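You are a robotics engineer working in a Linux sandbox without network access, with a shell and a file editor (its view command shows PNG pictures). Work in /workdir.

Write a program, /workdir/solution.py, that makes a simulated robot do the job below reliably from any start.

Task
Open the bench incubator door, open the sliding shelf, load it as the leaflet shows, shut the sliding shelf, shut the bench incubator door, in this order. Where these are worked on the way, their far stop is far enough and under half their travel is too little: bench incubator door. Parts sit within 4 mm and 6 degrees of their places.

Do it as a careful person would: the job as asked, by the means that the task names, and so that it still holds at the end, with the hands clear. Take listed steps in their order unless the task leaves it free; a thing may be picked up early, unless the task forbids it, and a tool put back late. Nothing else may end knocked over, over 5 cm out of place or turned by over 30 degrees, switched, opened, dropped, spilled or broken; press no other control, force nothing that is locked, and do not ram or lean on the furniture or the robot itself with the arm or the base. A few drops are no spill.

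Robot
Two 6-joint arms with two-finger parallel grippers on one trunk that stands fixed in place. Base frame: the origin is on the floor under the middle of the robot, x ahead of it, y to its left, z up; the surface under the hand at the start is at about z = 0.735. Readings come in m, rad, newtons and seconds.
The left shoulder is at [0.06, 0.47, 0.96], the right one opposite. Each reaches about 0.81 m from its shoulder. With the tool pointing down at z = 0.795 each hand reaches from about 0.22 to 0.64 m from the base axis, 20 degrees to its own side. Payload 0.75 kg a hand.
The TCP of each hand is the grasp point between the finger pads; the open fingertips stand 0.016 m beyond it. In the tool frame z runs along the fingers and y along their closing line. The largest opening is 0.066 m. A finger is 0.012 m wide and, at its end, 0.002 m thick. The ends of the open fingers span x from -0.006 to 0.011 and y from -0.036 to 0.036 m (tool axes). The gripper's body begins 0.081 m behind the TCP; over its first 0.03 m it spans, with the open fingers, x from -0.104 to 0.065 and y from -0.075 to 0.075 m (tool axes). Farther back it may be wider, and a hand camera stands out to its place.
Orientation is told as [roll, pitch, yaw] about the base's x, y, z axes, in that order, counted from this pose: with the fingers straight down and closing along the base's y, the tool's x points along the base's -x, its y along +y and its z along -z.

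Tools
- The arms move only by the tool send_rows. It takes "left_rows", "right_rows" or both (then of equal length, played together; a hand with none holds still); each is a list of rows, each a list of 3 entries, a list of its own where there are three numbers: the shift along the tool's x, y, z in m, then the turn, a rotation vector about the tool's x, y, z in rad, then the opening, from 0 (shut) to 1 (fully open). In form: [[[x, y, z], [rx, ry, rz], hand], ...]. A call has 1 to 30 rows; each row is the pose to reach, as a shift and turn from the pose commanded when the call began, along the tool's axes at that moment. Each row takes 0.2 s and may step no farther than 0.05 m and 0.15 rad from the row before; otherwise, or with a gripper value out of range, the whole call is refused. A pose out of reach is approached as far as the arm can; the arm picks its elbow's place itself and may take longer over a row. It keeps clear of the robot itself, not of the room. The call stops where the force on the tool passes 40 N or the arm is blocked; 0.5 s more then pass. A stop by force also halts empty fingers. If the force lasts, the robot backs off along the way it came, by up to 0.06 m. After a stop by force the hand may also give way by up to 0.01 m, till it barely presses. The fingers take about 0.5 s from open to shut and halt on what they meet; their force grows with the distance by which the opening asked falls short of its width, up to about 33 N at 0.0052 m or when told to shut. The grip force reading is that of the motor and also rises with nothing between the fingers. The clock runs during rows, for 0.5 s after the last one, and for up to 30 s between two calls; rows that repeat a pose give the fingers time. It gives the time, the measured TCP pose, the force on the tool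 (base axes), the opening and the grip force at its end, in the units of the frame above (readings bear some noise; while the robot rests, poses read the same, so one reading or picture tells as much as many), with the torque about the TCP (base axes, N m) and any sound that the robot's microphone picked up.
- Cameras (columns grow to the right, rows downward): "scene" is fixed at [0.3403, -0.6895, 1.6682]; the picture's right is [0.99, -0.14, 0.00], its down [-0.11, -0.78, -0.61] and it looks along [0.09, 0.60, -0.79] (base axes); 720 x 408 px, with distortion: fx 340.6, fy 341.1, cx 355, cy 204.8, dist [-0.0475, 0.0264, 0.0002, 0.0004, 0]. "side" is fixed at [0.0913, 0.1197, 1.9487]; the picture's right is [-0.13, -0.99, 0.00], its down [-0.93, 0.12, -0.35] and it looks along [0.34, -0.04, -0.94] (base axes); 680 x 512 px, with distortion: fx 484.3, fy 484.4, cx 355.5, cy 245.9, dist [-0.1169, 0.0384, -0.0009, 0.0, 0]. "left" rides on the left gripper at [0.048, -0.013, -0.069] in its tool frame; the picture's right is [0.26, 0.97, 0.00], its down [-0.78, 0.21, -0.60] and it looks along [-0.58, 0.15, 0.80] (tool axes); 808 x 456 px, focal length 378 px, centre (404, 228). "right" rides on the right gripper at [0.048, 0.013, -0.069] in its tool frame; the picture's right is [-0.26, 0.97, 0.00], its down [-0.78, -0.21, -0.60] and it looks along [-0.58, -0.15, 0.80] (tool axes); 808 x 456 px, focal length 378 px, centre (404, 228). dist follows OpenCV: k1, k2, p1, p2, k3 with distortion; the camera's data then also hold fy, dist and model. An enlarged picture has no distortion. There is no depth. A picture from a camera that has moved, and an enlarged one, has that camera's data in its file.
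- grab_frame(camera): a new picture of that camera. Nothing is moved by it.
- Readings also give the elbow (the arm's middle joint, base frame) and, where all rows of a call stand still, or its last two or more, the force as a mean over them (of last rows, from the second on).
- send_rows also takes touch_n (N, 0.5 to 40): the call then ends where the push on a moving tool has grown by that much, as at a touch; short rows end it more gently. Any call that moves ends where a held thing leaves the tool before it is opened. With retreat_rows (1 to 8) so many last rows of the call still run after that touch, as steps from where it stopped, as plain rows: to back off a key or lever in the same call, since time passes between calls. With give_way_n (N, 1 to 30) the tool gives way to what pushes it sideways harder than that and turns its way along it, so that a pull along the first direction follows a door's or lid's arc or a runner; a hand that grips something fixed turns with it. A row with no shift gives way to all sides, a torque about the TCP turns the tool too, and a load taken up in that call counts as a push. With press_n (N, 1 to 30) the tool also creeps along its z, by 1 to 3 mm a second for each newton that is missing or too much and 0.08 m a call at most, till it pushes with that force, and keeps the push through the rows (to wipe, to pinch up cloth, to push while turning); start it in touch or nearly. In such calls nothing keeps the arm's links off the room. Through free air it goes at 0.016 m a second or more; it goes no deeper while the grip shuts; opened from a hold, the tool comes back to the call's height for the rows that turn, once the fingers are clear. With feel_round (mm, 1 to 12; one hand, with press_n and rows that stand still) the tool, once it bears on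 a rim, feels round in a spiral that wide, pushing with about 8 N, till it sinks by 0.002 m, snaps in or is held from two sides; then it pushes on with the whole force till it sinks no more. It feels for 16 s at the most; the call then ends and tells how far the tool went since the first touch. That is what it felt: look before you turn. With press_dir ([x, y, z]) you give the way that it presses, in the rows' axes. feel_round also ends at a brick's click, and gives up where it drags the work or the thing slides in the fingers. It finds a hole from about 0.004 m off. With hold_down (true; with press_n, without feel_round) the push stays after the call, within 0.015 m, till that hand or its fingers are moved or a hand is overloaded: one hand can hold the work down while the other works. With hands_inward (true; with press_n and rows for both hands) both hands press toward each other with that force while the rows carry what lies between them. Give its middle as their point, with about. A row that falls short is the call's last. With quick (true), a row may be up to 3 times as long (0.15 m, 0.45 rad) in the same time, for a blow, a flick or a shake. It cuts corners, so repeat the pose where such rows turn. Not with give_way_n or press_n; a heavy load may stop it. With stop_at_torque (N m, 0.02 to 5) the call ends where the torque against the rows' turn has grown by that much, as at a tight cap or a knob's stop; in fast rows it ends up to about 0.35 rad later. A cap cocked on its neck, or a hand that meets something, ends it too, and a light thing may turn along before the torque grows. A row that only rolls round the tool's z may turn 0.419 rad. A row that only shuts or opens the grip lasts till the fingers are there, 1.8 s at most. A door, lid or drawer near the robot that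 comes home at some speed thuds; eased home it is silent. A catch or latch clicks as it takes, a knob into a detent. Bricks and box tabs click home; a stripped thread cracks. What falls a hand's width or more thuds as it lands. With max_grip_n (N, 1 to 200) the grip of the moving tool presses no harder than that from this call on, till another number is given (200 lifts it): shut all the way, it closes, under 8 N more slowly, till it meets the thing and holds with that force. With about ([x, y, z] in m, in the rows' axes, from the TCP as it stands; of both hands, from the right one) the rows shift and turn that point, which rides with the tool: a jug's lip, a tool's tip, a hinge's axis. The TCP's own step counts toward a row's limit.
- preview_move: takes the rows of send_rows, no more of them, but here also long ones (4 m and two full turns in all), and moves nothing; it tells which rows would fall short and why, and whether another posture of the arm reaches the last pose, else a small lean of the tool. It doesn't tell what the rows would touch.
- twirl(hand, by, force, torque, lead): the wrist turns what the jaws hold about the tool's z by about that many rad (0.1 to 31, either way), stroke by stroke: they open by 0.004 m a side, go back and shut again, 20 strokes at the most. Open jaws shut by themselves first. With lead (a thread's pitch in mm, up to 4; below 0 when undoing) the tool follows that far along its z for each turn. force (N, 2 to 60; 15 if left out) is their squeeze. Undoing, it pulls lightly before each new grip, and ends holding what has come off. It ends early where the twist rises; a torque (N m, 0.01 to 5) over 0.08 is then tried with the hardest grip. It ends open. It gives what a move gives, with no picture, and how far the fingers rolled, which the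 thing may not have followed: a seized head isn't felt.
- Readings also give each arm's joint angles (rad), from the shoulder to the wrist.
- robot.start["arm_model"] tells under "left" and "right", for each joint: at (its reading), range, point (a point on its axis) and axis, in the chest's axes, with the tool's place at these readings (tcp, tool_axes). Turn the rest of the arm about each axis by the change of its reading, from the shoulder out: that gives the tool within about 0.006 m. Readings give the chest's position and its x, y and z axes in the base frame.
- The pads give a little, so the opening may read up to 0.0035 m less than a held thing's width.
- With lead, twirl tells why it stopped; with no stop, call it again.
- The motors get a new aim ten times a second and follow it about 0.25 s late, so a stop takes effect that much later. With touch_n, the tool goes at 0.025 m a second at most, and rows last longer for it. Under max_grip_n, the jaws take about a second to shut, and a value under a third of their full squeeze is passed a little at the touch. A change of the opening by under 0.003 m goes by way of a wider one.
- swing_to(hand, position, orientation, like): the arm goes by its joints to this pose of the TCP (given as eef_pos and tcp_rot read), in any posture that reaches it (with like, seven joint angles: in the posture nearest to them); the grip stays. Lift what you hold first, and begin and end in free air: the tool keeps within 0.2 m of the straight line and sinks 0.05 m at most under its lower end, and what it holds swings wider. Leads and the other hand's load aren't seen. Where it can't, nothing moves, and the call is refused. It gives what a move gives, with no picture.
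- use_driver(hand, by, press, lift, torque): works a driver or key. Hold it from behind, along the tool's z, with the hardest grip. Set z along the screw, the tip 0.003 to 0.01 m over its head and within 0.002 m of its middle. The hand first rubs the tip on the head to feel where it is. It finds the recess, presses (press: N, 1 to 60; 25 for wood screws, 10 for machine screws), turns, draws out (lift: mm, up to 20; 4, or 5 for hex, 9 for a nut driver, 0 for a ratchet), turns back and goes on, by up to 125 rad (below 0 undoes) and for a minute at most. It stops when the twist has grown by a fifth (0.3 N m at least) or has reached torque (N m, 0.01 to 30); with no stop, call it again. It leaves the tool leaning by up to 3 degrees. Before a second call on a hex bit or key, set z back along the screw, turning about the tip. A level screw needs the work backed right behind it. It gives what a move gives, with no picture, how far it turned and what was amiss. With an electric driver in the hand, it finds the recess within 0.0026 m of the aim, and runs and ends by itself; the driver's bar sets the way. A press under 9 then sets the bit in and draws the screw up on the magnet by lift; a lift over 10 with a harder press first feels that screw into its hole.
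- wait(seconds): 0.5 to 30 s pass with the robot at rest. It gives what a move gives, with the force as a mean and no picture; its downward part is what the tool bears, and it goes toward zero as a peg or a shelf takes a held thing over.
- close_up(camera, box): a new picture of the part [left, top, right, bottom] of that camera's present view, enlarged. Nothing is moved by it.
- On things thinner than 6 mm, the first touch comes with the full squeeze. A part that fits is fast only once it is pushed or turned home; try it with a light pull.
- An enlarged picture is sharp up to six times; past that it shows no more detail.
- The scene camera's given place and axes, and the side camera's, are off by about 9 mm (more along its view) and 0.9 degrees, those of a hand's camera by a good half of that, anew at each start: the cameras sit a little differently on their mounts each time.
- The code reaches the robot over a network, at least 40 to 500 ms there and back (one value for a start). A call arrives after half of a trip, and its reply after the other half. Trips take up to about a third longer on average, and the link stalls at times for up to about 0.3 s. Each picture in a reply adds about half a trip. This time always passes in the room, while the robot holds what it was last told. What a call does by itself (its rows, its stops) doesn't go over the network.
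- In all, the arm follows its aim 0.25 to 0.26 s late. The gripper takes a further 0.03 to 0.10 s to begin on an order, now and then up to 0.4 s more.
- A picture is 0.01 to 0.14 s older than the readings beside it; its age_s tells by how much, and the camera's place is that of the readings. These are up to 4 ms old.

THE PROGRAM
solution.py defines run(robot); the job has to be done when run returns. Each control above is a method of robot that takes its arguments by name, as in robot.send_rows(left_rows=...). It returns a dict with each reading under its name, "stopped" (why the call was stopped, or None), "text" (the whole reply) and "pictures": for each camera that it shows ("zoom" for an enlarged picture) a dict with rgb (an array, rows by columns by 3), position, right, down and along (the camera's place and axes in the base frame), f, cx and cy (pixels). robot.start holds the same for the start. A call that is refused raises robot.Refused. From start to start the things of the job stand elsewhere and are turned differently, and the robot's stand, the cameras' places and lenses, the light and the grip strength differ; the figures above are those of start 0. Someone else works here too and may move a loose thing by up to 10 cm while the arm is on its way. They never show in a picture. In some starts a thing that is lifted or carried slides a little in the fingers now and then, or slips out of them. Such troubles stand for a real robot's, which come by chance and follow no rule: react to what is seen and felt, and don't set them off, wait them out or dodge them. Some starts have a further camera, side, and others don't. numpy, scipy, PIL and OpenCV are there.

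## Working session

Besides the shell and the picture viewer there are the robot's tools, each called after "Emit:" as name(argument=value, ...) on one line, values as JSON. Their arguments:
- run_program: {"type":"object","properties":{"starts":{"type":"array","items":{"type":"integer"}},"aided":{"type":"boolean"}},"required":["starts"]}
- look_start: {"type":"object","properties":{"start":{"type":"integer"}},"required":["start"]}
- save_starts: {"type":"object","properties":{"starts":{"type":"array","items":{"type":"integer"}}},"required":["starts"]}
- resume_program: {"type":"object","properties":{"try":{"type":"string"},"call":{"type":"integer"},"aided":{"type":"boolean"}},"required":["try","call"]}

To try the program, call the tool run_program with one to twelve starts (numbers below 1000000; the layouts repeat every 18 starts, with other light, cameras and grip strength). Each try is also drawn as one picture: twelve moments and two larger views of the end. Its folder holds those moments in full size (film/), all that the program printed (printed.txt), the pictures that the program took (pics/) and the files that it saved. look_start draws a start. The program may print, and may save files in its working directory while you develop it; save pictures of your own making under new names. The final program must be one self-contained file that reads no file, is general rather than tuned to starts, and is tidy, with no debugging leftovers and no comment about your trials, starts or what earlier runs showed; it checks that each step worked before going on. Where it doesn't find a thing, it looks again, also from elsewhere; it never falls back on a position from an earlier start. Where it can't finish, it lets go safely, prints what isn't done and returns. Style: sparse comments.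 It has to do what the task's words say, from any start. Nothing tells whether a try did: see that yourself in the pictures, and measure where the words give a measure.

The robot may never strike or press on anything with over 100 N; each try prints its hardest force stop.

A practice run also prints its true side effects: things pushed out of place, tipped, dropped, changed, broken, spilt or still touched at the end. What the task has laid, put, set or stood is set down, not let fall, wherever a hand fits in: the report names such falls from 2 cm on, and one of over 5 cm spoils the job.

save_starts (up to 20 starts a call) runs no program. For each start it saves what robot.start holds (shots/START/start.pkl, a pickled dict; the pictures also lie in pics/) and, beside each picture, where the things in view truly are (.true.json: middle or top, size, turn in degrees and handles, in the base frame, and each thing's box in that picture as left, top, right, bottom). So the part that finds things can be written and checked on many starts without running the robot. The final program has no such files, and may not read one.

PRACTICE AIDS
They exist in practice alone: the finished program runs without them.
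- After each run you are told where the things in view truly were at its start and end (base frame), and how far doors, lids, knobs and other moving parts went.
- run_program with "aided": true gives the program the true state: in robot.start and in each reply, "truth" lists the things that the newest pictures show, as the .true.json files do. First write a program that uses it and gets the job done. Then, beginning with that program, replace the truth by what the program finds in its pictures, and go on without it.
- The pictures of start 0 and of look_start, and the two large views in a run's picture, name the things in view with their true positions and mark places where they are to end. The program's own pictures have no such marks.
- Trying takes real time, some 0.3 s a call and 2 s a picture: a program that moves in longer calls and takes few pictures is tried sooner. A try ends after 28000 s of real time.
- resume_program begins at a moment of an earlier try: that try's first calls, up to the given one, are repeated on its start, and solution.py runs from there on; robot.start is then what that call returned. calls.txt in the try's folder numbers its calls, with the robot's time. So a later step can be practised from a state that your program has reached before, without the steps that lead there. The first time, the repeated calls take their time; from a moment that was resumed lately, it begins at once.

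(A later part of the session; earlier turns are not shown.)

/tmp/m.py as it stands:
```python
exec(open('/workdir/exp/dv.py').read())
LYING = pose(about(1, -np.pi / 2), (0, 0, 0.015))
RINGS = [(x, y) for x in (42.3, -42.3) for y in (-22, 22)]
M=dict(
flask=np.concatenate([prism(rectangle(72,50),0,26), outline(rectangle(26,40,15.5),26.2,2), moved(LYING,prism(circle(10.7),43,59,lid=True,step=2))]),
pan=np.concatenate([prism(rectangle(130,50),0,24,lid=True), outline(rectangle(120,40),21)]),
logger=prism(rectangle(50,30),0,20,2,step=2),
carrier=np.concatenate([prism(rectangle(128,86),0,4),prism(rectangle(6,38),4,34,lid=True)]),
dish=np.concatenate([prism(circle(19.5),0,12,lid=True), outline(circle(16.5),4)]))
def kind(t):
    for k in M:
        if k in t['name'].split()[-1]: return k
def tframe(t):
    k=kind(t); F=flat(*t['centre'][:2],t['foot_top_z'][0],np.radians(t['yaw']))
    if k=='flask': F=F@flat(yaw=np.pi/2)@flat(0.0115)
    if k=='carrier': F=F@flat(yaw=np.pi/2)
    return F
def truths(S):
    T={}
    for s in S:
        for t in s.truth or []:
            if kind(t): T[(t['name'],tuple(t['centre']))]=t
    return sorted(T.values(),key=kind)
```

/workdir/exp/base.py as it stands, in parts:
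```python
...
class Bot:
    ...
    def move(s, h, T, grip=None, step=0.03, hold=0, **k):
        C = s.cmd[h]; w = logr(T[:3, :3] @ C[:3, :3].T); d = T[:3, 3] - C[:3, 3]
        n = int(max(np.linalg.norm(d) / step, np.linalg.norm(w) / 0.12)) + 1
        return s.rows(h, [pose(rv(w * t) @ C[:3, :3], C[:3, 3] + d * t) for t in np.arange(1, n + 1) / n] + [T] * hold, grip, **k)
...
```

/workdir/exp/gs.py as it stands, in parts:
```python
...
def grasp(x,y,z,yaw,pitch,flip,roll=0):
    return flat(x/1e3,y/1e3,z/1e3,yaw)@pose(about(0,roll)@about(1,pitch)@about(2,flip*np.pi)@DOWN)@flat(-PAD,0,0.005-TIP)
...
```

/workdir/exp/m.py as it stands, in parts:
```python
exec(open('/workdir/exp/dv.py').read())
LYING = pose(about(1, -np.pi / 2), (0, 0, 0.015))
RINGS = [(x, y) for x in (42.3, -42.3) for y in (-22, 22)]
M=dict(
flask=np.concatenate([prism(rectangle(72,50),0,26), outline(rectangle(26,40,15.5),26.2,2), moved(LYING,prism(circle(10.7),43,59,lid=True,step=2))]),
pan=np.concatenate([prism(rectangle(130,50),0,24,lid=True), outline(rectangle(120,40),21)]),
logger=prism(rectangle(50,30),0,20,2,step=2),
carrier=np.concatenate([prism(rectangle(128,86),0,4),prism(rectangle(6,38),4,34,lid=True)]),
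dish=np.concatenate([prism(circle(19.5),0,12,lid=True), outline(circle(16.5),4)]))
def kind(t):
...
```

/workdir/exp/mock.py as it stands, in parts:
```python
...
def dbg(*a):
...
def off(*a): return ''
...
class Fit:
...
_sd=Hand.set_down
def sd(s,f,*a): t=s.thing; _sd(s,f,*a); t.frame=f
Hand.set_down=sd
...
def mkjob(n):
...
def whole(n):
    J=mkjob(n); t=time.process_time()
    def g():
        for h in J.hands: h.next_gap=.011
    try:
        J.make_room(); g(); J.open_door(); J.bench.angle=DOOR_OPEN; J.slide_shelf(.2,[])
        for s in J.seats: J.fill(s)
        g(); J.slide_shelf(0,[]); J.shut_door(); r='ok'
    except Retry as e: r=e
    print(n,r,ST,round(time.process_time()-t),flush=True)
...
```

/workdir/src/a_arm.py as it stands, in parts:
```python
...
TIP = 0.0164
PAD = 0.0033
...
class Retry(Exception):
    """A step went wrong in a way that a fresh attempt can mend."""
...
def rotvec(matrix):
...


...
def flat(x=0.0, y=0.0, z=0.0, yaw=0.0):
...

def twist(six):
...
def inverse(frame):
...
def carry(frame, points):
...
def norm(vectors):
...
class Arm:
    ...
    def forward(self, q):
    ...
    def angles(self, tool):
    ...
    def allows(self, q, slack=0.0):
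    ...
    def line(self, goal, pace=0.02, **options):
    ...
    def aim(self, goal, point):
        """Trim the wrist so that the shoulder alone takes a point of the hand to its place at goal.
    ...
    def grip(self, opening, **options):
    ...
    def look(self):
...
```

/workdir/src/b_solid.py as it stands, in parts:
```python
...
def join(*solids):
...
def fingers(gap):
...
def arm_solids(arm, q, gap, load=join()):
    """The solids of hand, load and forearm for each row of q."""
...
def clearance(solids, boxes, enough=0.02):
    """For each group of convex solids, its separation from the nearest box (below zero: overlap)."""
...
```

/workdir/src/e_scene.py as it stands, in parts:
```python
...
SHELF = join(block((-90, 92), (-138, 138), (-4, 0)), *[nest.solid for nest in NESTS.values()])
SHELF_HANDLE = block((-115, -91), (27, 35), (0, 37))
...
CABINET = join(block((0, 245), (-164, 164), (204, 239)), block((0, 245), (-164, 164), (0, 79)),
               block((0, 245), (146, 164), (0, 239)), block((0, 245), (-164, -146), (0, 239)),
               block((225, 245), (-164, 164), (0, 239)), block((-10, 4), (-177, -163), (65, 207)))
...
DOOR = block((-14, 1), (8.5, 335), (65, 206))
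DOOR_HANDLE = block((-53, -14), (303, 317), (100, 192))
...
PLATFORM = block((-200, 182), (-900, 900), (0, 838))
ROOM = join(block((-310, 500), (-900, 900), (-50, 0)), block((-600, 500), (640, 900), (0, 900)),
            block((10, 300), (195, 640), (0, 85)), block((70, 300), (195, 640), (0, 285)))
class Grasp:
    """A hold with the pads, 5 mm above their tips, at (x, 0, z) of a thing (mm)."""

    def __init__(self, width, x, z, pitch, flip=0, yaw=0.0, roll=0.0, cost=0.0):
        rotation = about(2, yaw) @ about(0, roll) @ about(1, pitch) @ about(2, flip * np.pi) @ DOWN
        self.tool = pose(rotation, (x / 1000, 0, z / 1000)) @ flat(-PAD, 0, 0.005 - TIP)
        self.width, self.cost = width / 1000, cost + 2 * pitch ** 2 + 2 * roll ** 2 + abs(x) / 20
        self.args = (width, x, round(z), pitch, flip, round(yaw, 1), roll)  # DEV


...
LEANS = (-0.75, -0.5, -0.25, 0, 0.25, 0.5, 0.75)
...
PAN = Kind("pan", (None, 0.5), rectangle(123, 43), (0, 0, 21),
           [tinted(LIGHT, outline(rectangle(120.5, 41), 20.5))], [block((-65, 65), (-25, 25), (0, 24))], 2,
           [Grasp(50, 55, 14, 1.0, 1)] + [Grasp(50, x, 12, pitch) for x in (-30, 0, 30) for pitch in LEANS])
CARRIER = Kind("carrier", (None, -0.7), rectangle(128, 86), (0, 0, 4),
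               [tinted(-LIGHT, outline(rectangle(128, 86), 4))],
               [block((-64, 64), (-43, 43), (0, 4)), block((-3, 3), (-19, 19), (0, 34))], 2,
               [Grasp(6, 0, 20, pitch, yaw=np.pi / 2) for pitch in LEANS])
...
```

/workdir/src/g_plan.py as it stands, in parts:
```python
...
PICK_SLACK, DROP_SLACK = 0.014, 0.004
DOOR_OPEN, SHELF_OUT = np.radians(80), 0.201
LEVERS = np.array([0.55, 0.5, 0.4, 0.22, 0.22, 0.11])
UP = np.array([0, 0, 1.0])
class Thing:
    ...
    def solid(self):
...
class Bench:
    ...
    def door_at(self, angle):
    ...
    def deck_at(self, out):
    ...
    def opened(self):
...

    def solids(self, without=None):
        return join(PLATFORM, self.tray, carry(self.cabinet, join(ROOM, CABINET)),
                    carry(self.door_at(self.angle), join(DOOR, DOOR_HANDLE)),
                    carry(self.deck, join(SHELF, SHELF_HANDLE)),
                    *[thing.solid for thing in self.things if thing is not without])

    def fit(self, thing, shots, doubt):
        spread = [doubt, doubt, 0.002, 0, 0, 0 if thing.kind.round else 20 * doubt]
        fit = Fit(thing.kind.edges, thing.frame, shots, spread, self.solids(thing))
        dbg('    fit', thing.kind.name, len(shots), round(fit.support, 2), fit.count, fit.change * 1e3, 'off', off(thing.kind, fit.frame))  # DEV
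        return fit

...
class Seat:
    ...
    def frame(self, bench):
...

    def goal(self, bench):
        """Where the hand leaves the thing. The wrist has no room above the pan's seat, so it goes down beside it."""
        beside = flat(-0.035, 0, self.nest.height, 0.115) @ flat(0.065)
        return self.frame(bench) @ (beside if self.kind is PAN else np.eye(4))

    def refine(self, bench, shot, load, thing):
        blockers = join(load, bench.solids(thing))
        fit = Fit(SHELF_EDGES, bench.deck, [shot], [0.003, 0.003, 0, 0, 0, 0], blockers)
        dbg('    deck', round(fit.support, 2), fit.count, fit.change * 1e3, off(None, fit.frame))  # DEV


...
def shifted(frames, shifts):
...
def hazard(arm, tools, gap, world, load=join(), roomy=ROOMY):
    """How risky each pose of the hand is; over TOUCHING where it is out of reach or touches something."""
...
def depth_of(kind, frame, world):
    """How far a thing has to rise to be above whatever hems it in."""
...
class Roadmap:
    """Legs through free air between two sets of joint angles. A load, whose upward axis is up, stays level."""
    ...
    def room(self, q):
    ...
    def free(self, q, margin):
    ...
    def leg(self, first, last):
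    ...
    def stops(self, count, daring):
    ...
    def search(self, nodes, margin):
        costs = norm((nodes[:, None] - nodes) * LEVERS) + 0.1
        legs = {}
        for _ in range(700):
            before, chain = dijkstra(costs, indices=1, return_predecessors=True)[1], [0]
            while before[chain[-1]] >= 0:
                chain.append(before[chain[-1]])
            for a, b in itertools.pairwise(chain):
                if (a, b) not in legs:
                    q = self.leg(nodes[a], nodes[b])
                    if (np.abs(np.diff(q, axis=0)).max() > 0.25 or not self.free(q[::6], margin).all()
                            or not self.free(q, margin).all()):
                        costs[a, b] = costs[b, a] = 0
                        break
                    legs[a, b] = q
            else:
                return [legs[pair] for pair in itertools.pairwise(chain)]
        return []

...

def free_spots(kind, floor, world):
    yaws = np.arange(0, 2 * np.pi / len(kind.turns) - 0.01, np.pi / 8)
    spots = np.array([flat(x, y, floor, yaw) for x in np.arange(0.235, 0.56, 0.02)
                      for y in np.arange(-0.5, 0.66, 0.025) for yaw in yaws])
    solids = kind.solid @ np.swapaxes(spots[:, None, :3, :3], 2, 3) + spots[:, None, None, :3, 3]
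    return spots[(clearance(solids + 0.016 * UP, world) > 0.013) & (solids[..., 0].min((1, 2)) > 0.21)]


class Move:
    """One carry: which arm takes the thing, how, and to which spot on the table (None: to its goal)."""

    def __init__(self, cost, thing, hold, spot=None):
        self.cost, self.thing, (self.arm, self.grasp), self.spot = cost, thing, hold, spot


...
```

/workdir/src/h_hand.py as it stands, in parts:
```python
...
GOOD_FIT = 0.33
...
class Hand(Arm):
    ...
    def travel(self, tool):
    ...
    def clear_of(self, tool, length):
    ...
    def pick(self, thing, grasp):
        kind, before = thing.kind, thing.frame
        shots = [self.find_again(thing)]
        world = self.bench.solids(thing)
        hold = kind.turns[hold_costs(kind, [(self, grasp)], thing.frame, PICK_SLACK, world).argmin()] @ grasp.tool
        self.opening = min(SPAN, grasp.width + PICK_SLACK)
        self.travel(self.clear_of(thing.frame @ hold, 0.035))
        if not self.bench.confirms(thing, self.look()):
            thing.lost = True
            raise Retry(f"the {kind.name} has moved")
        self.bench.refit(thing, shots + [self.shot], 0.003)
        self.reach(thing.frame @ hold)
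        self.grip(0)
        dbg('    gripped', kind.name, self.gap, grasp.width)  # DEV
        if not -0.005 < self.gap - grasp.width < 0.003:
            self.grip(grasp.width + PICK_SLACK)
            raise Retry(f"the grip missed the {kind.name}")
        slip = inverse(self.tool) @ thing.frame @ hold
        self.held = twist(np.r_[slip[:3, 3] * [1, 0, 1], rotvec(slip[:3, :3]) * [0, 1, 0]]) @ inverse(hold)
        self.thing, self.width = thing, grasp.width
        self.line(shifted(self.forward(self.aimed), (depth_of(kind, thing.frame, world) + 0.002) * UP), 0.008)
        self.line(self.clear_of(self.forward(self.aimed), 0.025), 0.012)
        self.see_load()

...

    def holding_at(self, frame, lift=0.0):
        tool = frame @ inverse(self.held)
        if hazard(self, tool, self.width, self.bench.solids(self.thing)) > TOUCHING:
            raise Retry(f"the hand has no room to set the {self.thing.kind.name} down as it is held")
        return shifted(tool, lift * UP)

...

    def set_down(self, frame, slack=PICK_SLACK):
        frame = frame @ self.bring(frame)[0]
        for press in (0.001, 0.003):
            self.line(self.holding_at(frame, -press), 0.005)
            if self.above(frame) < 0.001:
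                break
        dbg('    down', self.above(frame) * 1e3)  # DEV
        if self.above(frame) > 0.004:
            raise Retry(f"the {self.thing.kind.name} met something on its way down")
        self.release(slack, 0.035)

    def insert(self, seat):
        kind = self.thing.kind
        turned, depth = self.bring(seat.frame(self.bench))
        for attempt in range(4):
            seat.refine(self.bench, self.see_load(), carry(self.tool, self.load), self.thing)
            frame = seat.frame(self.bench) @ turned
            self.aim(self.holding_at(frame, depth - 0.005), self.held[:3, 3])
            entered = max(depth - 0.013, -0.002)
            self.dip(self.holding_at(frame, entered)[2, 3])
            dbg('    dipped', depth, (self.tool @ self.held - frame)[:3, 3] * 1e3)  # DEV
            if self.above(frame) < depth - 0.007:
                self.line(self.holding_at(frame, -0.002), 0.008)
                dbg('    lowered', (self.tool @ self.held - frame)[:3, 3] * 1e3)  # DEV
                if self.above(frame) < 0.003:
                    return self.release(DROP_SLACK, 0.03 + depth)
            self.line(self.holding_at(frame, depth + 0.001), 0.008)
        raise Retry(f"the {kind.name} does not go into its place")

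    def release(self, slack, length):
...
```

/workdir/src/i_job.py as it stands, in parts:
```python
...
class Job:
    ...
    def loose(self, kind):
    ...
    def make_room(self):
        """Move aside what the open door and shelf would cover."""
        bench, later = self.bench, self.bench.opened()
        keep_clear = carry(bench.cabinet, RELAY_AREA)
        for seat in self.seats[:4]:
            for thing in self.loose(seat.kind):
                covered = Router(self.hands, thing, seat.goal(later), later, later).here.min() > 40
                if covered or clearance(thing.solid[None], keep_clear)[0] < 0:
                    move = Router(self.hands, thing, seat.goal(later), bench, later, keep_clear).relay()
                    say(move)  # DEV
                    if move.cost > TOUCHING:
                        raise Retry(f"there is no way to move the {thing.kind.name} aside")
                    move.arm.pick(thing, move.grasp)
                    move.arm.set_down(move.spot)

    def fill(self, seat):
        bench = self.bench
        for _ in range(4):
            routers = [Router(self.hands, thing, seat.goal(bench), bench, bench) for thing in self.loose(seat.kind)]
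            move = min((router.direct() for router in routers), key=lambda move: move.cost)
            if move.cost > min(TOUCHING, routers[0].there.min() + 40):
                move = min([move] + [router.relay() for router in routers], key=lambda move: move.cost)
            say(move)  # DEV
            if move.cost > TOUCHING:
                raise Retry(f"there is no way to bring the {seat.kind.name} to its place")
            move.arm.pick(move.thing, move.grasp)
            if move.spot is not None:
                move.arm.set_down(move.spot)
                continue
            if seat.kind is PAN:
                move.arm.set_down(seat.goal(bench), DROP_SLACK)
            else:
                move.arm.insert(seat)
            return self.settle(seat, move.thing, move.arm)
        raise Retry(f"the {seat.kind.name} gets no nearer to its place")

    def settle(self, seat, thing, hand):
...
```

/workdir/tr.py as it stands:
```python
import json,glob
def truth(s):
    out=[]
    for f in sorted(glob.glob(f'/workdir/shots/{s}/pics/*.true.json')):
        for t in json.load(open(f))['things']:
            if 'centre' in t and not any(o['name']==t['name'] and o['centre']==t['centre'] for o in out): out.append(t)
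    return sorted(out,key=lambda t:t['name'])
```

View /workdir/v/a.png

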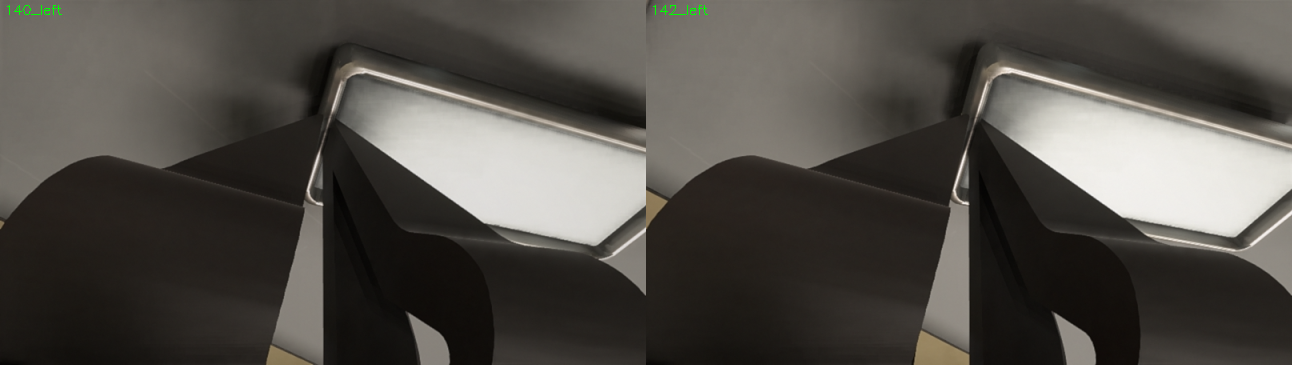

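```bash
cd /workdir; cat > exp/t1.py <<'E'
exec(open('/workdir/exp/mock.py').read().split("if __name__")[0])
for n in (2,):
    J=mkjob(n); b=J.bench.opened(); s=J.seats[0]; F=s.frame(b); W=b.solids(); arm=J.left
    for dy in (-.008,-.010,-.012,-.014):
        for pitch in (.42,.46,.5,.54):
            g=Grasp(2.4,64,19+5*np.cos(pitch)+5*np.sin(pitch),pitch,1,np.pi/2)
            T=shifted(F@flat(0,dy)@g.tool,np.array([[0,0,0],[0,0,.008],[0,0,.016]])); q=arm.angles(T)
            S=arm_solids(arm,q,.012); c=clearance(S.reshape(-1,1,8,3),W).reshape(3,-1)*1e3
            print(dy,pitch,c.min(1),c.min(0).round(1),arm.allows(q))
E
OMP_NUM_THREADS=1 python3 exp/t1.py
```

```text
-0.008 0.42 [ 2.98 10.98 12.77] [ 9.5 12.1  9.5 12.1 20.  16.6  3.  20.  20.  20.  20.  20. ] [ True  True  True]
-0.008 0.46 [ 4.33 12.33 15.41] [ 7.2 10.2  7.2 10.2 20.  20.   4.3 19.6 20.  20.  20.  20. ] [ True  True  True]
-0.008 0.5 [ 4.76 10.52 16.29] [ 4.8  8.1  4.8  8.1 20.  20.   5.5 18.  20.  20.  20.  20. ] [ True  True  True]
-0.008 0.54 [ 2.34  8.32 14.3 ] [ 2.3  6.   2.3  6.  20.  20.   6.4 16.5 20.  20.  20.  20. ] [ True  True  True]
-0.01 0.42 [ 2.98 10.98 11.27] [11.  11.4 11.  11.4 20.  14.6  3.  20.  20.  20.  20.  20. ] [ True  True  True]
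-0.01 0.46 [ 4.33 12.33 13.44] [ 8.6 10.2  8.6 10.2 20.  19.2  4.3 18.7 20.  20.  20.  20. ] [ True  True  True]
-0.01 0.5 [ 5.46 11.91 16.29] [ 6.1  8.1  6.1  8.1 20.  20.   5.5 17.  20.  20.  20.  20. ] [ True  True  True]
-0.01 0.54 [ 3.67  9.65 15.63] [ 3.7  6.   3.7  6.  20.  20.   6.4 15.5 20.  20.  20.  20. ] [ True  True  True]
-0.012 0.42 [ 2.98 10.98  9.78] [ 9.8  9.8  9.8  9.8 20.  12.6  3.  19.6 20.  20.  20.  20. ] [ True  True  True]
-0.012 0.46 [ 4.33 12.33 11.73] [10.  10.2 10.  10.2 20.  17.2  4.3 17.8 20.  20.  20.  20. ] [ True  True  True]
-0.012 0.5 [ 5.46 13.3  14.33] [ 7.5  8.1  7.5  8.1 20.  20.   5.5 16.1 20.  20.  20.  20. ] [ True  True  True]
-0.012 0.54 [ 4.99 10.98 16.96] [ 5.   6.   5.   6.  20.  20.   6.4 14.4 20.  20.  20.  20. ] [ True  True  True]
-0.014 0.42 [ 2.98 10.59  8.25] [ 8.3  8.2  8.3  8.2 18.1 10.6  3.  18.8 20.  20.  20.  20. ] [ True  True  True]
-0.014 0.46 [ 4.33 12.33 10.29] [10.3 10.4 10.3 10.4 20.  15.2  4.3 16.9 20.  20.  20.  20. ] [ True  True  True]
-0.014 0.5 [ 5.46 13.46 12.37] [ 8.9  8.8  8.9  8.8 20.  19.8  5.5 15.1 20.  20.  20.  20. ] [ True  True  True]
-0.014 0.54 [ 6.22 12.3  15.21] [ 6.3  6.2  6.3  6.2 20.  20.   6.4 13.4 20.  20.  20.  20. ] [ True  True  True]
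```

```bash
cd /workdir; cat > ed.py <<'E'
def sub(f, a, b, n=1):
    f='/workdir/src/'+f if '/' not in f else f
    s=open(f).read(); assert s.count(a)==n, (f, a, s.count(a)); open(f,'w').write(s.replace(a,b))
def between(f, a, b, new):
    f='/workdir/src/'+f if '/' not in f else f
    s=open(f).read(); assert s.count(a)==1,(a,s.count(a)); i=s.index(a); j=s.index(b,i+1) if b else len(s); open(f,'w').write(s[:i]+new+s[j:])
E
python3 - <<'E'
from ed import *
sub('e_scene.py','''at (x, 0, z) of a thing (mm)."""

    def __init__(self, width, x, z, pitch, flip=0, yaw=0.0, roll=0.0, cost=0.0):''','''at (x, y, z) of a thing (mm)."""

    def __init__(self, width, x, z, pitch, flip=0, yaw=0.0, roll=0.0, y=0.0, cost=0.0):''')
sub('e_scene.py','(x / 1000, 0, z / 1000)) @','np.array([x, y, z]) / 1000) @')
sub('e_scene.py','''[Grasp(50, 55, 14, 1.0, 1)] + [Grasp(50, x, 12, pitch) for x in (-30, 0, 30) for pitch in LEANS])
''','''[Grasp(50, x, 12, pitch) for x in (-30, 0, 30) for pitch in LEANS])
PAN_PINCH = Grasp(2.4, 64, 23.3, 0.52, 1, np.pi / 2, y=-12)
PAN_WAY = [flat(x, y, 0, np.pi / 2 + yaw) for x, y, yaw in ((-0.012, 0.089, 0), (0.054, 0.087, 0.17), (0.062, 0.03, 0))]
''')
between('g_plan.py','    def goal(self','    def refine','''    def goal(self, bench):
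        """Where a full grip can bring the thing: above the pan's seat there is only room for a pinch."""
        return bench.deck @ PAN_WAY[0] if self.kind is PAN else self.frame(bench)

''')
between('h_hand.py','        if not -0.005 < self.gap - grasp','    def holding_at','''        if not self.grips(grasp.width):
            self.grip(grasp.width + PICK_SLACK)
            raise Retry(f"the grip missed the {kind.name}")
        slip = inverse(self.tool) @ thing.frame @ hold
        self.held = twist(np.r_[slip[:3, 3] * [1, 0, 1], rotvec(slip[:3, :3]) * [0, 1, 0]]) @ inverse(hold)
        self.thing, self.width = thing, grasp.width
        self.line(shifted(self.forward(self.aimed), max(depth_of(kind, thing.frame, world) + 0.002, 0.015) * UP), 0.008)
        self.see_load()

    def grips(self, width):
        return max(width - 0.005, width / 2) < self.gap < width + 0.003

    def see_load(self):
        """Measure how the thing lies between the fingers."""
        if not self.grips(self.width):
            raise Retry(f"the {self.thing.kind.name} slipped out")
        shot, give = self.look(), 0.1 if self.width < 0.004 else 0.01
        fit = Fit(self.thing.kind.edges, shot.tool @ self.held, [shot], [0.006, 0.001, 0.006, give, 0.15, give],
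                  self.bench.solids(self.thing), shot.tool @ flat(PAD, 0, TIP - 0.005))
        dbg('    load', self.thing.kind.name, round(fit.support, 2), fit.count, fit.change * 1e3, self.gap, 'before', off(self.thing.kind, shot.tool @ self.held), 'after', off(self.thing.kind, fit.frame))  # DEV
        if fit.support > GOOD_FIT:
            self.held = inverse(shot.tool) @ fit.frame
        return shot

    def suited(self, frame):
        """The frame in that one of the load's equal turns which gives the hand most room."""
        frames, world = frame @ self.thing.kind.turns, self.bench.solids(self.thing)
        return frames[hazard(self, frames @ inverse(self.held), self.width + DROP_SLACK, world).argmin()]

    def bring(self, frame):
        """Carry the load to just above a frame."""
        depth = depth_of(self.thing.kind, frame, self.bench.solids(self.thing))
        near = self.clear_of(self.holding_at(frame, depth), 0.025)
        self.line(self.clear_of(self.forward(self.aimed), 0.02), 0.012)
        self.travel(near)
        self.see_load()
        self.line(self.holding_at(frame, depth), 0.008)

''')
between('h_hand.py','    def set_down','        for press','''    def set_down(self, frame):
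        frame = self.suited(frame)
        self.bring(frame)
''')
sub('h_hand.py','self.release(slack, 0.035)','self.release(PICK_SLACK, 0.035)')
between('h_hand.py','    def insert','            self.aim(','''    def insert(self, seat, frame):
        """Lower the load, which is just above the frame, into its seat."""
        kind, turned = self.thing.kind, inverse(seat.frame(self.bench)) @ frame
        depth = depth_of(kind, frame, self.bench.solids(self.thing))
        for attempt in range(4):
            seat.refine(self.bench, self.see_load(), carry(self.tool, self.load), self.thing)
            frame = seat.frame(self.bench) @ turned
''')
between('i_job.py','            if seat.kind is PAN:','        raise Retry(f"the {seat.kind.name} gets','''            hand = move.arm
            if seat.kind is PAN:
                hand.set_down(seat.goal(bench))
                hand = self.left
                hand.pick(move.thing, PAN_PINCH)
                frame = hand.suited(seat.frame(bench))
                for stop in [bench.deck @ stop for stop in PAN_WAY] + [frame]:
                    hand.line(hand.holding_at(stop, 0.017), 0.01)
                    hand.see_load()
                hand.line(hand.holding_at(frame, 0.011), 0.008)
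            else:
                frame = hand.suited(seat.frame(bench))
                hand.bring(frame)
            hand.insert(seat, frame)
            return self.settle(seat, move.thing, hand)
''')
sub('/workdir/exp/mock.py',"def sd(s,f,*a): t=s.thing; _sd(s,f,*a); t.frame=f","def sd(s,f): t=s.thing; _sd(s,f); t.frame=f")
E
export OMP_NUM_THREADS=1; (V=1 python3 exp/mock.py 4 > /tmp/m4.txt 2>&1 &  V=1 python3 exp/mock.py 2 > /tmp/m2.txt 2>&1; wait); cat /tmp/m4.txt /tmp/m2.txt
```

```text
1s pan left 36 (50, 0, 12, 0, 0, 0.0, 0.0) [0.38 0.09] (array([0.4 , 0.55]), np.float64(0.0))
      search 0.02 3 1.6 [29.54 24.16]
5s dish left 45 (38.5, 0, 11, 0.3, 0, 0.0, 0.0) [ 0.35 -0.03] (array([0.42, 0.2 ]), np.float64(0.0))
      search 0.015 2 0.2 [30.   14.68]
8s pan left 7 (50, 0, 12, 0, 0, 0.0, 0.0) [0.4  0.55] None
      search 0.02 0 1.7 [24.16 15.17]
      search 0.015 3 0.4 [24.16 15.17]
13s logger right 87 (30, 0, 15, -0.25, 0, 0, 0.0) [ 0.33 -0.4 ] (array([0.28, 0.05]), np.float64(1.18))
      search 0.02 3 1.5 [30.   20.83]
17s logger left 51 (30, 0, 15, 0, 0, 0, 0.0) [0.28 0.05] (array([0.4 , 0.55]), np.float64(1.18))
      search 0.015 3 0.2 [13.05 20.32]
18s logger left 26 (50, 0, 15, 0.75, 0, 1.6, 0.0) [0.4  0.55] None
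      search 0.015 4 0.6 [20.32 17.97]
21s carrier right 20 (6, 0, 20, 0, 0, 1.6, 0.0) [ 0.51 -0.23] (array([0.28, 0.  ]), np.float64(0.0))
      search 0.02 0 1.8 [22.52 11.75]
      search 0.015 0 1.3 [22.52 11.75]
      search 0.012 0 1.5 [22.52 11.75]
      search 0.008 0 1.5 [22.52 11.75]
      search 0.005 0 1.9 [22.52 11.75]
4 no free way for the right arm {'rows': 2022, 'pics': 41, 'moves': 7, 'worst': np.float64(86.59177826144793), 'margin': 0.015} 29
1s pan left 36 (50, 0, 12, 0, 0, 0.0, 0.0) [0.37 0.05] (array([0.4, 0.5]), np.float64(0.0))
      search 0.02 3 1.3 [30.   24.63]
3s carrier left 27 (6, 0, 20, 0.5, 0, 1.6, 0.0) [ 0.29 -0.09] (array([0.28, 0.55]), np.float64(1.18))
5s pan left 7 (50, 0, 12, 0, 0, 0.0, 0.0) [0.4 0.5] None
      search 0.02 0 1.3 [24.63 15.17]
      search 0.015 3 0.3 [24.63 15.17]
9s logger right 72 (50, 0, 15, -0.25, 0, 1.6, 0.0) [ 0.56 -0.27] (array([0.3 , 0.03]), np.float64(1.96))
      search 0.02 0 1.8 [28.34 17.26]
      search 0.015 0 1.2 [28.34 17.26]
      search 0.012 4 1.8 [28.34 17.26]
14s logger left 47 (50, 0, 15, -0.75, 0, 1.6, 0.0) [0.3  0.03] None
      search 0.015 3 0.1 [18.61 15.8 ]
      search 0.015 0 0.3 [21.84 22.75]
      search 0.012 0 0.4 [21.84 22.75]
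      search 0.008 0 0.1 [21.84 22.75]
      search 0.005 0 0.2 [21.84 22.75]
2 no free way for the left arm {'rows': 1600, 'pics': 32, 'moves': 5, 'worst': np.float64(71.92972424870456), 'margin': 0.012} 15
```

```bash
cd /workdir; cat > exp/t2.py <<'E'
exec(open('/workdir/exp/mock.py').read().split("if __name__")[0])
import traceback
_l=Roadmap.legs
def L(s):
    try: return _l(s)
    except Retry:
        print([f.name for f in traceback.extract_stack()][-6:])
        for q in s.ends:
            T=s.arm.forward(q); print(q,T[:3,3],T[:3,2],T[:3,0],s.arm.allows(q))
            Q=s.arm.angles(shifted(T,np.arange(0,.25,.03)[:,None]*UP)); print('  up',s.room(Q)*1e3,s.arm.allows(Q,.06)*1)
            st=s.stops(300,.06); st=st[s.free(st,.008)]; ok=[s.free(s.leg(q,x),.008).all() for x in st]; jump=[np.abs(np.diff(s.leg(q,x),axis=0)).max()>.25 for x in st]; print('  free',len(st),'conn',sum(ok),'jumps',sum(jump))
        raise
Roadmap.legs=L
whole(int(sys.argv[1]))
E
export OMP_NUM_THREADS=1; (python3 exp/t2.py 4 > /tmp/m4.txt 2>&1 &  python3 exp/t2.py 2 > /tmp/m2.txt 2>&1; wait); cat /tmp/m4.txt /tmp/m2.txt
```

```text
['fill', 'sd', 'set_down', 'bring', 'travel', 'L']
[ 0.5   0.73  1.33 -0.    1.08 -0.23] [ 0.51 -0.23  0.8 ] [ 0.  0. -1.] [-0.74 -0.67 -0.  ] True
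  up [22.52 19.28 19.28 19.28 19.28 19.28 19.28 30.   30.  ] [1 1 1 1 1 1 1 1 1]
  free 232 conn 102 jumps 0
[ 1.14  0.78  1.27 -0.    1.1  -0.43] [0.28 0.   0.8 ] [-0. -0. -1.] [-0. -1.  0.] True
  up [11.75 11.75  1.   16.42 23.57 23.57 23.57 30.   30.  ] [1 1 1 1 1 1 1 1 1]
  free 225 conn 6 jumps 0
4 no free way for the right arm {'rows': 2022, 'pics': 41, 'moves': 7, 'worst': np.float64(86.59177826144793), 'margin': 0.015} 30
['<module>', 'whole', 'fill', 'bring', 'travel', 'L']
[-1.33  0.88  1.31  0.8   1.22 -2.11] [0.31 0.02 0.78] [ 0.63  0.26 -0.73] [-0.68 -0.28 -0.68] True
  up [ 21.84  10.3  -13.6  -11.3   18.7   30.    30.    30.    30.  ] [1 1 1 1 1 1 1 1 1]
  free 191 conn 9 jumps 0
[-0.9   0.61  1.45  0.87  0.77 -1.45] [0.5  0.09 0.88] [ 0.68  0.   -0.73] [-0.73  0.   -0.68] True
  up [22.75 15.03 -0.   -8.2   5.   30.   30.   30.   30.  ] [1 1 1 1 1 1 1 1 1]
  free 193 conn 102 jumps 0
2 no free way for the left arm {'rows': 1600, 'pics': 32, 'moves': 5, 'worst': np.float64(71.92972424870456), 'margin': 0.012} 18
```

```bash
cd /workdir; python3 - <<'E'
from ed import *
between('g_plan.py','    def legs(self):','def hold_costs','''    def exits(self, end, stops, margin):
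        """Corners of ways from an end to some of the stops, found by growing branches toward them."""
        branches, found = [[end]], []
        for number, stop in enumerate(stops):
            branch = min(branches[:1 + number % 3 * len(stops)], key=lambda way: norm((way[-1] - stop) * LEVERS))
            q = self.leg(branch[-1], stop)
            free = self.free(q[:20], margin)
            free = self.free(q, margin) if free.all() else free
            if free.all():
                found.append(branch[1:] + [stop])
                if len(found) == 4:
                    break
            elif free.argmin() > 3:
                branches.append(branch + [q[free.argmin() - 2]])
        return [corner for way in found for corner in way]

    def legs(self):
        legs = self.search(self.ends, 0.02)
        for margin, daring in ((0.02, 0.05), (0.015, 0.1), (0.011, 0.07), (0.008, 0.15), (0.005, 0.1)):
            if legs:
                break
            stops = self.stops(200, daring)
            stops = stops[self.free(stops, margin)]
            exits = [self.exits(end, stops[30:], margin) for end in self.ends]
            if all(exits):
                legs = self.search(np.vstack([self.ends, *exits, stops[:30]]), margin)
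        if not legs:
            raise Retry(f"no free way for the {self.arm.name} arm")
        return legs


''')
E
export OMP_NUM_THREADS=1; (V=1 python3 exp/t2.py 4 > /tmp/m4.txt 2>&1 &  V=1 python3 exp/t2.py 2 > /tmp/m2.txt 2>&1; wait); cat /tmp/m4.txt /tmp/m2.txt
```

```text
1s pan left 36 (50, 0, 12, 0, 0, 0.0, 0.0) [0.38 0.09] (array([0.4 , 0.55]), np.float64(0.0))
4s dish left 45 (38.5, 0, 11, 0.3, 0, 0.0, 0.0) [ 0.35 -0.03] (array([0.42, 0.2 ]), np.float64(0.0))
7s pan left 7 (50, 0, 12, 0, 0, 0.0, 0.0) [0.4  0.55] None
10s logger right 87 (30, 0, 15, -0.25, 0, 0, 0.0) [ 0.33 -0.4 ] (array([0.28, 0.05]), np.float64(1.18))
14s logger left 51 (30, 0, 15, 0, 0, 0, 0.0) [0.28 0.05] (array([0.4 , 0.55]), np.float64(1.18))
15s logger left 26 (50, 0, 15, 0.75, 0, 1.6, 0.0) [0.4  0.55] None
      search 0.015 4 0.6 [20.32 17.97]
18s carrier right 20 (6, 0, 20, 0, 0, 1.6, 0.0) [ 0.51 -0.23] (array([0.28, 0.  ]), np.float64(0.0))
      search 0.011 0 1.1 [22.52 11.75]
      search 0.008 0 1.0 [22.52 11.75]
      search 0.005 4 1.0 [22.52 11.75]
23s carrier left 0 (6, 0, 20, 0, 0, 1.6, 0.0) [0.28 0.  ] None
      search 0.015 0 0.5 [16.27 11.  ]
      search 0.011 0 0.6 [16.27 11.  ]
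      search 0.008 0 0.5 [16.27 11.  ]
      search 0.005 0 0.8 [16.27 11.  ]
['<module>', 'whole', 'fill', 'bring', 'travel', 'L']
[-1.14  0.75  1.3  -0.    1.09 -2.71] [0.28 0.   0.8 ] [ 0. -0. -1.] [-0. -1.  0.] True
  up [16.27 15.    7.   22.27 23.57 23.57 23.57 30.   30.  ] [1 1 1 1 1 1 1 1 1]
  free 233 conn 12 jumps 0
[-0.75  0.51  1.41  0.    1.22 -2.32] [0.41 0.14 0.89] [ 0. -0. -1.] [ 0. -1.  0.] True
  up [11. 24. 30. 30. 30. 30. 30. 30. 30.] [1 1 1 1 1 1 1 1 0]
  free 224 conn 112 jumps 0
4 no free way for the left arm {'rows': 2214, 'pics': 45, 'moves': 8, 'worst': np.float64(86.59177826144793), 'margin': 0.005} 28
1s pan left 36 (50, 0, 12, 0, 0, 0.0, 0.0) [0.37 0.05] (array([0.4, 0.5]), np.float64(0.0))
3s carrier left 27 (6, 0, 20, 0.5, 0, 1.6, 0.0) [ 0.29 -0.09] (array([0.28, 0.55]), np.float64(1.18))
5s pan left 7 (50, 0, 12, 0, 0, 0.0, 0.0) [0.4 0.5] None
8s logger right 72 (50, 0, 15, -0.25, 0, 1.6, 0.0) [ 0.56 -0.27] (array([0.3 , 0.03]), np.float64(1.96))
      search 0.02 0 1.0 [28.34 17.26]
      search 0.015 0 1.1 [28.34 17.26]
      search 0.011 4 1.1 [28.34 17.26]
14s logger left 47 (50, 0, 15, -0.75, 0, 1.6, 0.0) [0.3  0.03] None
      search 0.015 3 0.1 [18.61 15.8 ]
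      search 0.015 0 0.4 [21.84 22.75]
      search 0.011 0 0.3 [21.84 22.75]
      search 0.008 0 0.3 [21.84 22.75]
      search 0.005 0 0.6 [21.84 22.75]
['<module>', 'whole', 'fill', 'bring', 'travel', 'L']
[-1.33  0.88  1.31  0.8   1.22 -2.11] [0.31 0.02 0.78] [ 0.63  0.26 -0.73] [-0.68 -0.28 -0.68] True
  up [ 21.84  10.3  -13.6  -11.3   18.7   30.    30.    30.    30.  ] [1 1 1 1 1 1 1 1 1]
  free 186 conn 7 jumps 0
[-0.9   0.61  1.45  0.87  0.77 -1.45] [0.5  0.09 0.88] [ 0.68  0.   -0.73] [-0.73  0.   -0.68] True
  up [22.75 15.03 -0.   -8.2   5.   30.   30.   30.   30.  ] [1 1 1 1 1 1 1 1 1]
  free 196 conn 109 jumps 0
2 no free way for the left arm {'rows': 1584, 'pics': 32, 'moves': 5, 'worst': np.float64(71.92972424870456), 'margin': 0.011} 18
```

```bash
cd /workdir; cat > exp/t3.py <<'E'
exec(open('/workdir/exp/mock.py').read().split("if __name__")[0])
_l=Roadmap.legs
def L(s):
    try: return _l(s)
    except Retry:
        m=.008; st=s.stops(200,.1); st=st[s.free(st,m)]
        for e in s.ends:
            ex=s.exits(e,st[30:],m); print(len(ex))
            for a,b in zip([e]+ex,ex):
                q=s.leg(a,b); print(s.arm.forward(b)[:3,3],b,s.free(q,m).all(),np.abs(np.diff(q,axis=0)).max().round(2),s.free(s.leg(e,b),m).all(),sum(s.free(s.leg(b,x),m).all() for x in st[:30]))
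        raise
Roadmap.legs=L
whole(int(sys.argv[1]))
E
export OMP_NUM_THREADS=1; python3 exp/t3.py 2
```

```text
0
6
[0.31 0.08 0.93] [-1.3   0.45  1.55  0.77  1.34 -1.95] True 0.02 True 27
[0.46 0.07 0.89] [-1.01  0.63  1.4   0.87  0.94 -1.59] True 0.01 True 16
[0.37 0.06 0.9 ] [-1.2   0.63  1.36  0.79  1.28 -1.87] True 0.02 True 19
[0.49 0.09 0.9 ] [-0.91  0.59  1.43  0.84  0.81 -1.42] True 0.02 True 15
[0.46 0.07 0.89] [-1.01  0.63  1.4   0.87  0.94 -1.59] True 0.02 True 16
[0.34 0.03 0.99] [-1.27  0.58  1.13  0.75  1.49 -1.69] True 0.02 True 27
2 no free way for the left arm {'rows': 1584, 'pics': 32, 'moves': 5, 'worst': np.float64(71.92972424870456), 'margin': 0.011} 17
```

```bash
cd /workdir; python3 - <<'E'
from ed import *
between('g_plan.py','def free_spots','class Move','''def in_the_open(kind, spots, world):
    """At which spots a thing can be lifted straight up, clear of everything."""
    solids = kind.solid @ np.swapaxes(spots[:, None, :3, :3], 2, 3) + spots[:, None, None, :3, 3]
    return np.all([clearance(solids + lift * UP, world) > 0.013 for lift in (0.016, 0.05, 0.08, 0.11)], 0)


def free_spots(kind, floor, world):
    yaws = np.arange(0, 2 * np.pi / len(kind.turns) - 0.01, np.pi / 8)
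    spots = np.array([flat(x, y, floor, yaw) for x in np.arange(0.235, 0.56, 0.02)
                      for y in np.arange(-0.5, 0.66, 0.025) for yaw in yaws])
    spots = spots[(spots[:, 0, :3] @ kind.solid.reshape(-1, 3).T).min(1) + spots[:, 0, 3] > 0.21]
    return spots[in_the_open(kind, spots, world)]


''')
sub('i_job.py','''                if covered or clearance''','''                covered |= not in_the_open(thing.kind, thing.frame[None], later.fittings())[0]
                if covered or clearance''')
between('g_plan.py','    def solids(self','    def fit(self','''    def fittings(self):
        return join(carry(self.door_at(self.angle), join(DOOR, DOOR_HANDLE)), carry(self.deck, join(SHELF, SHELF_HANDLE)))

    def solids(self, without=None):
        return join(PLATFORM, self.tray, carry(self.cabinet, join(ROOM, CABINET)), self.fittings(),
                    *[thing.solid for thing in self.things if thing is not without])

''')
sub('g_plan.py','range(700)','range(2000)')
E
export OMP_NUM_THREADS=1; (python3 exp/mock.py 0 2 4 6 8 10 12 14 16 > /tmp/m4.txt 2>&1 &  python3 exp/mock.py 1 3 5 7 9 11 13 15 17 > /tmp/m2.txt 2>&1; wait); cat /tmp/m4.txt /tmp/m2.txt
```

```text
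Still running in the background as job /tmp/bash_jobs.1000/1466220d28ad (pid 4228).
```

```bash
sleep 120; cat /tmp/m4.txt /tmp/m2.txt
```

```text
0 the blue flask gets no nearer to its place {'rows': 4740, 'pics': 106, 'moves': 21, 'worst': np.float64(85.78092254957393), 'margin': 0.015} 72
2 the blue flask gets no nearer to its place {'rows': 4515, 'pics': 98, 'moves': 19, 'worst': np.float64(82.3311356116425), 'margin': 0.015} 61
4 the blue flask gets no nearer to its place {'rows': 4930, 'pics': 106, 'moves': 21, 'worst': np.float64(86.59177826144793), 'margin': 0.015} 65
6 there is no way to move the carrier aside {'rows': 184, 'pics': 4, 'moves': 2, 'worst': np.float64(1768.7854030350532), 'margin': 0.02} 2
8 no free way for the right arm {'rows': 1759, 'pics': 36, 'moves': 6, 'worst': np.float64(91.27724769849034), 'margin': 0.015} 19
10 the blue flask gets no nearer to its place {'rows': 4781, 'pics': 106, 'moves': 21, 'worst': np.float64(93.5850357183098), 'margin': 0.015} 71
12 the blue flask gets no nearer to its place {'rows': 4541, 'pics': 98, 'moves': 19, 'worst': np.float64(159.52609360765516), 'margin': 0.015} 72
14 the blue flask gets no nearer to its place {'rows': 4669, 'pics': 102, 'moves': 20, 'worst': np.float64(151.92417907024992), 'margin': 0.015} 67
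16 the blue flask gets no nearer to its place {'rows': 4884, 'pics': 106, 'moves': 21, 'worst': np.float64(149.56013502221495), 'margin': 0.008} 73
1 the blue flask gets no nearer to its place {'rows': 4933, 'pics': 106, 'moves': 21, 'worst': np.float64(84.91829857059214), 'margin': 0.015} 75
3 the blue flask gets no nearer to its place {'rows': 5060, 'pics': 110, 'moves': 22, 'worst': np.float64(147.4453512540306), 'margin': 0.015} 72
5 the blue flask gets no nearer to its place {'rows': 4948, 'pics': 106, 'moves': 21, 'worst': np.float64(160.98395853348669), 'margin': 0.015} 75
7 the blue flask gets no nearer to its place {'rows': 5197, 'pics': 110, 'moves': 22, 'worst': np.float64(163.27645583973762), 'margin': 0.015} 77
9 the blue flask gets no nearer to its place {'rows': 4768, 'pics': 106, 'moves': 21, 'worst': np.float64(98.46386530002725), 'margin': 0.008} 66
11 the blue flask gets no nearer to its place {'rows': 5137, 'pics': 114, 'moves': 23, 'worst': np.float64(148.84202405093015), 'margin': 0.015} 78
13 the blue flask gets no nearer to its place {'rows': 4959, 'pics': 110, 'moves': 22, 'worst': np.float64(148.50392458031098), 'margin': 0.015} 69
15 the blue flask gets no nearer to its place {'rows': 4368, 'pics': 94, 'moves': 18, 'worst': np.float64(162.52706399421285), 'margin': 0.015} 70
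17 there is no way to move the pan aside {'rows': 0, 'pics': 0, 'moves': 1, 'worst': np.float64(1726.8090330413345), 'margin': 1} 0
```

```bash
cd /workdir; python3 - <<'E'
from ed import *
sub('/workdir/exp/mock.py','''        J.make_room(); g()''','''        K=int(os.environ.get('K',0))
        if K:
            b=J.bench; b.angle=DOOR_OPEN; b.deck=b.deck_at(.2)
            for s in J.seats[:K]: settle(J,s,J.loose(s.kind)[0],None)
            for s in J.seats[K:]: J.fill(s)
            raise Retry('ok')
        J.make_room(); g()''')
E
export OMP_NUM_THREADS=1; (K=10 V=1 python3 exp/mock.py 0 2 > /tmp/m4.txt 2>&1 &  (V=1 python3 exp/mock.py 6 17; V=1 python3 exp/t2.py 8) > /tmp/m2.txt 2>&1; wait); cat /tmp/m4.txt /tmp/m2.txt
python3 - <<'E'
import tr
for s in (6,17,8):
    print([(t['name'][-7:],t['centre'][:2],t['yaw']) for t in tr.truth(s) if t['name'].split()[-1] in('pan','carrier','logger','dish') and 'centre' in t])
E
```

```text
5s blue flask left 82 (50, 0, 20, 0, 0, 0.0, 0.0) [0.34 0.37] (array([0.26, 0.03]), np.float64(3.14))
      search 0.015 3 0.3 [26.16 19.05]
13s blue flask right 81 (50, 0, 20, 0, 0, 0.0, 0.0) [0.26 0.03] (array([ 0.3 , -0.17]), np.float64(-1.57))
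      search 0.02 4 1.3 [19.05 11.56]
22s blue flask right 80 (50, 0, 20, 0, 0, 0.0, 0.0) [ 0.3  -0.17] (array([ 0.38, -0.2 ]), np.float64(-1.57))
28s blue flask right 80 (50, 0, 20, 0, 0, 0.0, 0.0) [ 0.38 -0.2 ] (array([ 0.46, -0.2 ]), np.float64(-1.96))
0 the blue flask gets no nearer to its place {'rows': 683, 'pics': 16, 'moves': 4, 'worst': np.float64(82.43794548166652), 'margin': 0.015} 28
34s blue flask left 82 (50, 0, 20, 0, 0, 0.0, 0.0) [0.35 0.32] (array([0.26, 0.  ]), np.float64(2.75))
43s blue flask right 81 (50, 0, 20, 0, 0, 0.0, 0.0) [0.26 0.  ] (array([ 0.32, -0.22]), np.float64(-1.96))
      search 0.02 5 1.3 [14.9  13.13]
51s blue flask right 79 (50, 0, 20, 0, 0, 0.0, 0.0) [ 0.32 -0.22] (array([ 0.38, -0.25]), np.float64(-1.96))
56s blue flask right 79 (50, 0, 20, 0, 0, 0.0, 0.0) [ 0.38 -0.25] (array([ 0.32, -0.22]), np.float64(-1.96))
2 the blue flask gets no nearer to its place {'rows': 653, 'pics': 16, 'moves': 4, 'worst': np.float64(82.3311356116425), 'margin': 0.02} 28
2s pan right 147 (50, 0, 12, 0, 0, 0.0, 0.0) [ 0.46 -0.17] (array([ 0.46, -0.25]), np.float64(0.39))
3s carrier left 1769 (6, 0, 20, 0.75, 0, 1.6, 0.0) [0.46 0.06] (array([0.44, 0.58]), np.float64(1.57))
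6 there is no way to move the carrier aside {'rows': 184, 'pics': 4, 'moves': 2, 'worst': np.float64(1768.7854030350532), 'margin': 0.02} 3
4s pan left 1727 (50, 30, 12, 0.5, 0, 0.0, 0.0) [0.47 0.03] (array([0.3 , 0.55]), np.float64(0.0))
17 there is no way to move the pan aside {'rows': 0, 'pics': 0, 'moves': 1, 'worst': np.float64(1726.8090330413345), 'margin': 1} 0
2s dish left 46 (38.5, 0, 10, 0, 0, 0.0, 0.0) [0.38 0.04] (array([0.42, 0.5 ]), np.float64(0.0))
      search 0.02 4 1.1 [30.   27.83]
6s dish left 49 (38.5, 0, 11, 0.3, 0, 0.0, 0.0) [ 0.32 -0.05] (array([0.36, 0.5 ]), np.float64(0.0))
9s dish left 56 (38.5, 0, 11, 0.45, 0, 0.0, 0.0) [ 0.31 -0.12] (array([0.3, 0.5]), np.float64(0.0))
12s pan right 36 (50, 0, 12, 0, 0, 0.0, 0.0) [ 0.48 -0.32] (array([ 0.28, -0.02]), np.float64(1.57))
      search 0.02 4 1.3 [30.  16.4]
14s pan left 9 (50, 0, 12, 0, 0, 0.0, 0.0) [ 0.28 -0.02] None
      search 0.015 3 0.2 [18.75 15.17]
16s logger right 91 (50, 0, 15, -0.62, 0, 1.6, 0.0) [ 0.47 -0.22] (array([0.3 , 0.08]), np.float64(1.96))
      search 0.011 0 1.1 [21.2   8.09]
['fill', 'sd', 'set_down', 'bring', 'travel', 'L']
[ 0.33  0.52  1.95  1.11  0.54 -1.86] [ 0.46 -0.23  0.79] [ 0.19  0.55 -0.81] [-0.26 -0.77 -0.58] True
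  up [21.2  26.96 30.   30.   30.   30.   30.   30.   30.  ] [1 1 1 1 1 1 1 1 1]
  free 199 conn 103 jumps 0
[ 1.3   0.82  1.41 -0.82  0.67  1.5 ] [0.3  0.05 0.78] [ 0.54  0.22 -0.81] [-0.75 -0.31 -0.58] True
  up [ 8.09 -1.29 -8.08 -8.04  9.87 30.   30.   30.   30.  ] [1 1 1 1 1 1 1 1 1]
  free 207 conn 0 jumps 0
8 no free way for the right arm {'rows': 1759, 'pics': 36, 'moves': 6, 'worst': np.float64(91.27724769849034), 'margin': 0.015} 26
[('carrier', [0.463, 0.064], -71.0), ('re dish', [0.368, -0.074], -3.0), ('re dish', [0.541, -0.282], 65.0), ('re dish', [0.593, -0.17], -50.0), ('re dish', [0.298, -0.4], -136.0), (' logger', [0.363, -0.307], -48.0), ('ick pan', [0.459, -0.166], -171.0)]
[('carrier', [0.414, -0.124], -111.0), ('re dish', [0.36, 0.1], 8.0), ('re dish', [0.516, -0.258], -76.0), ('re dish', [0.441, -0.247], -126.0), ('re dish', [0.353, 0.014], -44.0), (' logger', [0.394, -0.323], 8.0), ('ick pan', [0.468, 0.029], 124.0)]
[('carrier', [0.289, -0.263], -77.0), ('re dish', [0.384, 0.036], -61.0), ('re dish', [0.277, -0.493], -117.0), ('re dish', [0.315, -0.049], 170.0), ('re dish', [0.314, -0.125], 1.0), (' logger', [0.47, -0.22], 161.0), ('ick pan', [0.481, -0.319], -162.0)]
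```

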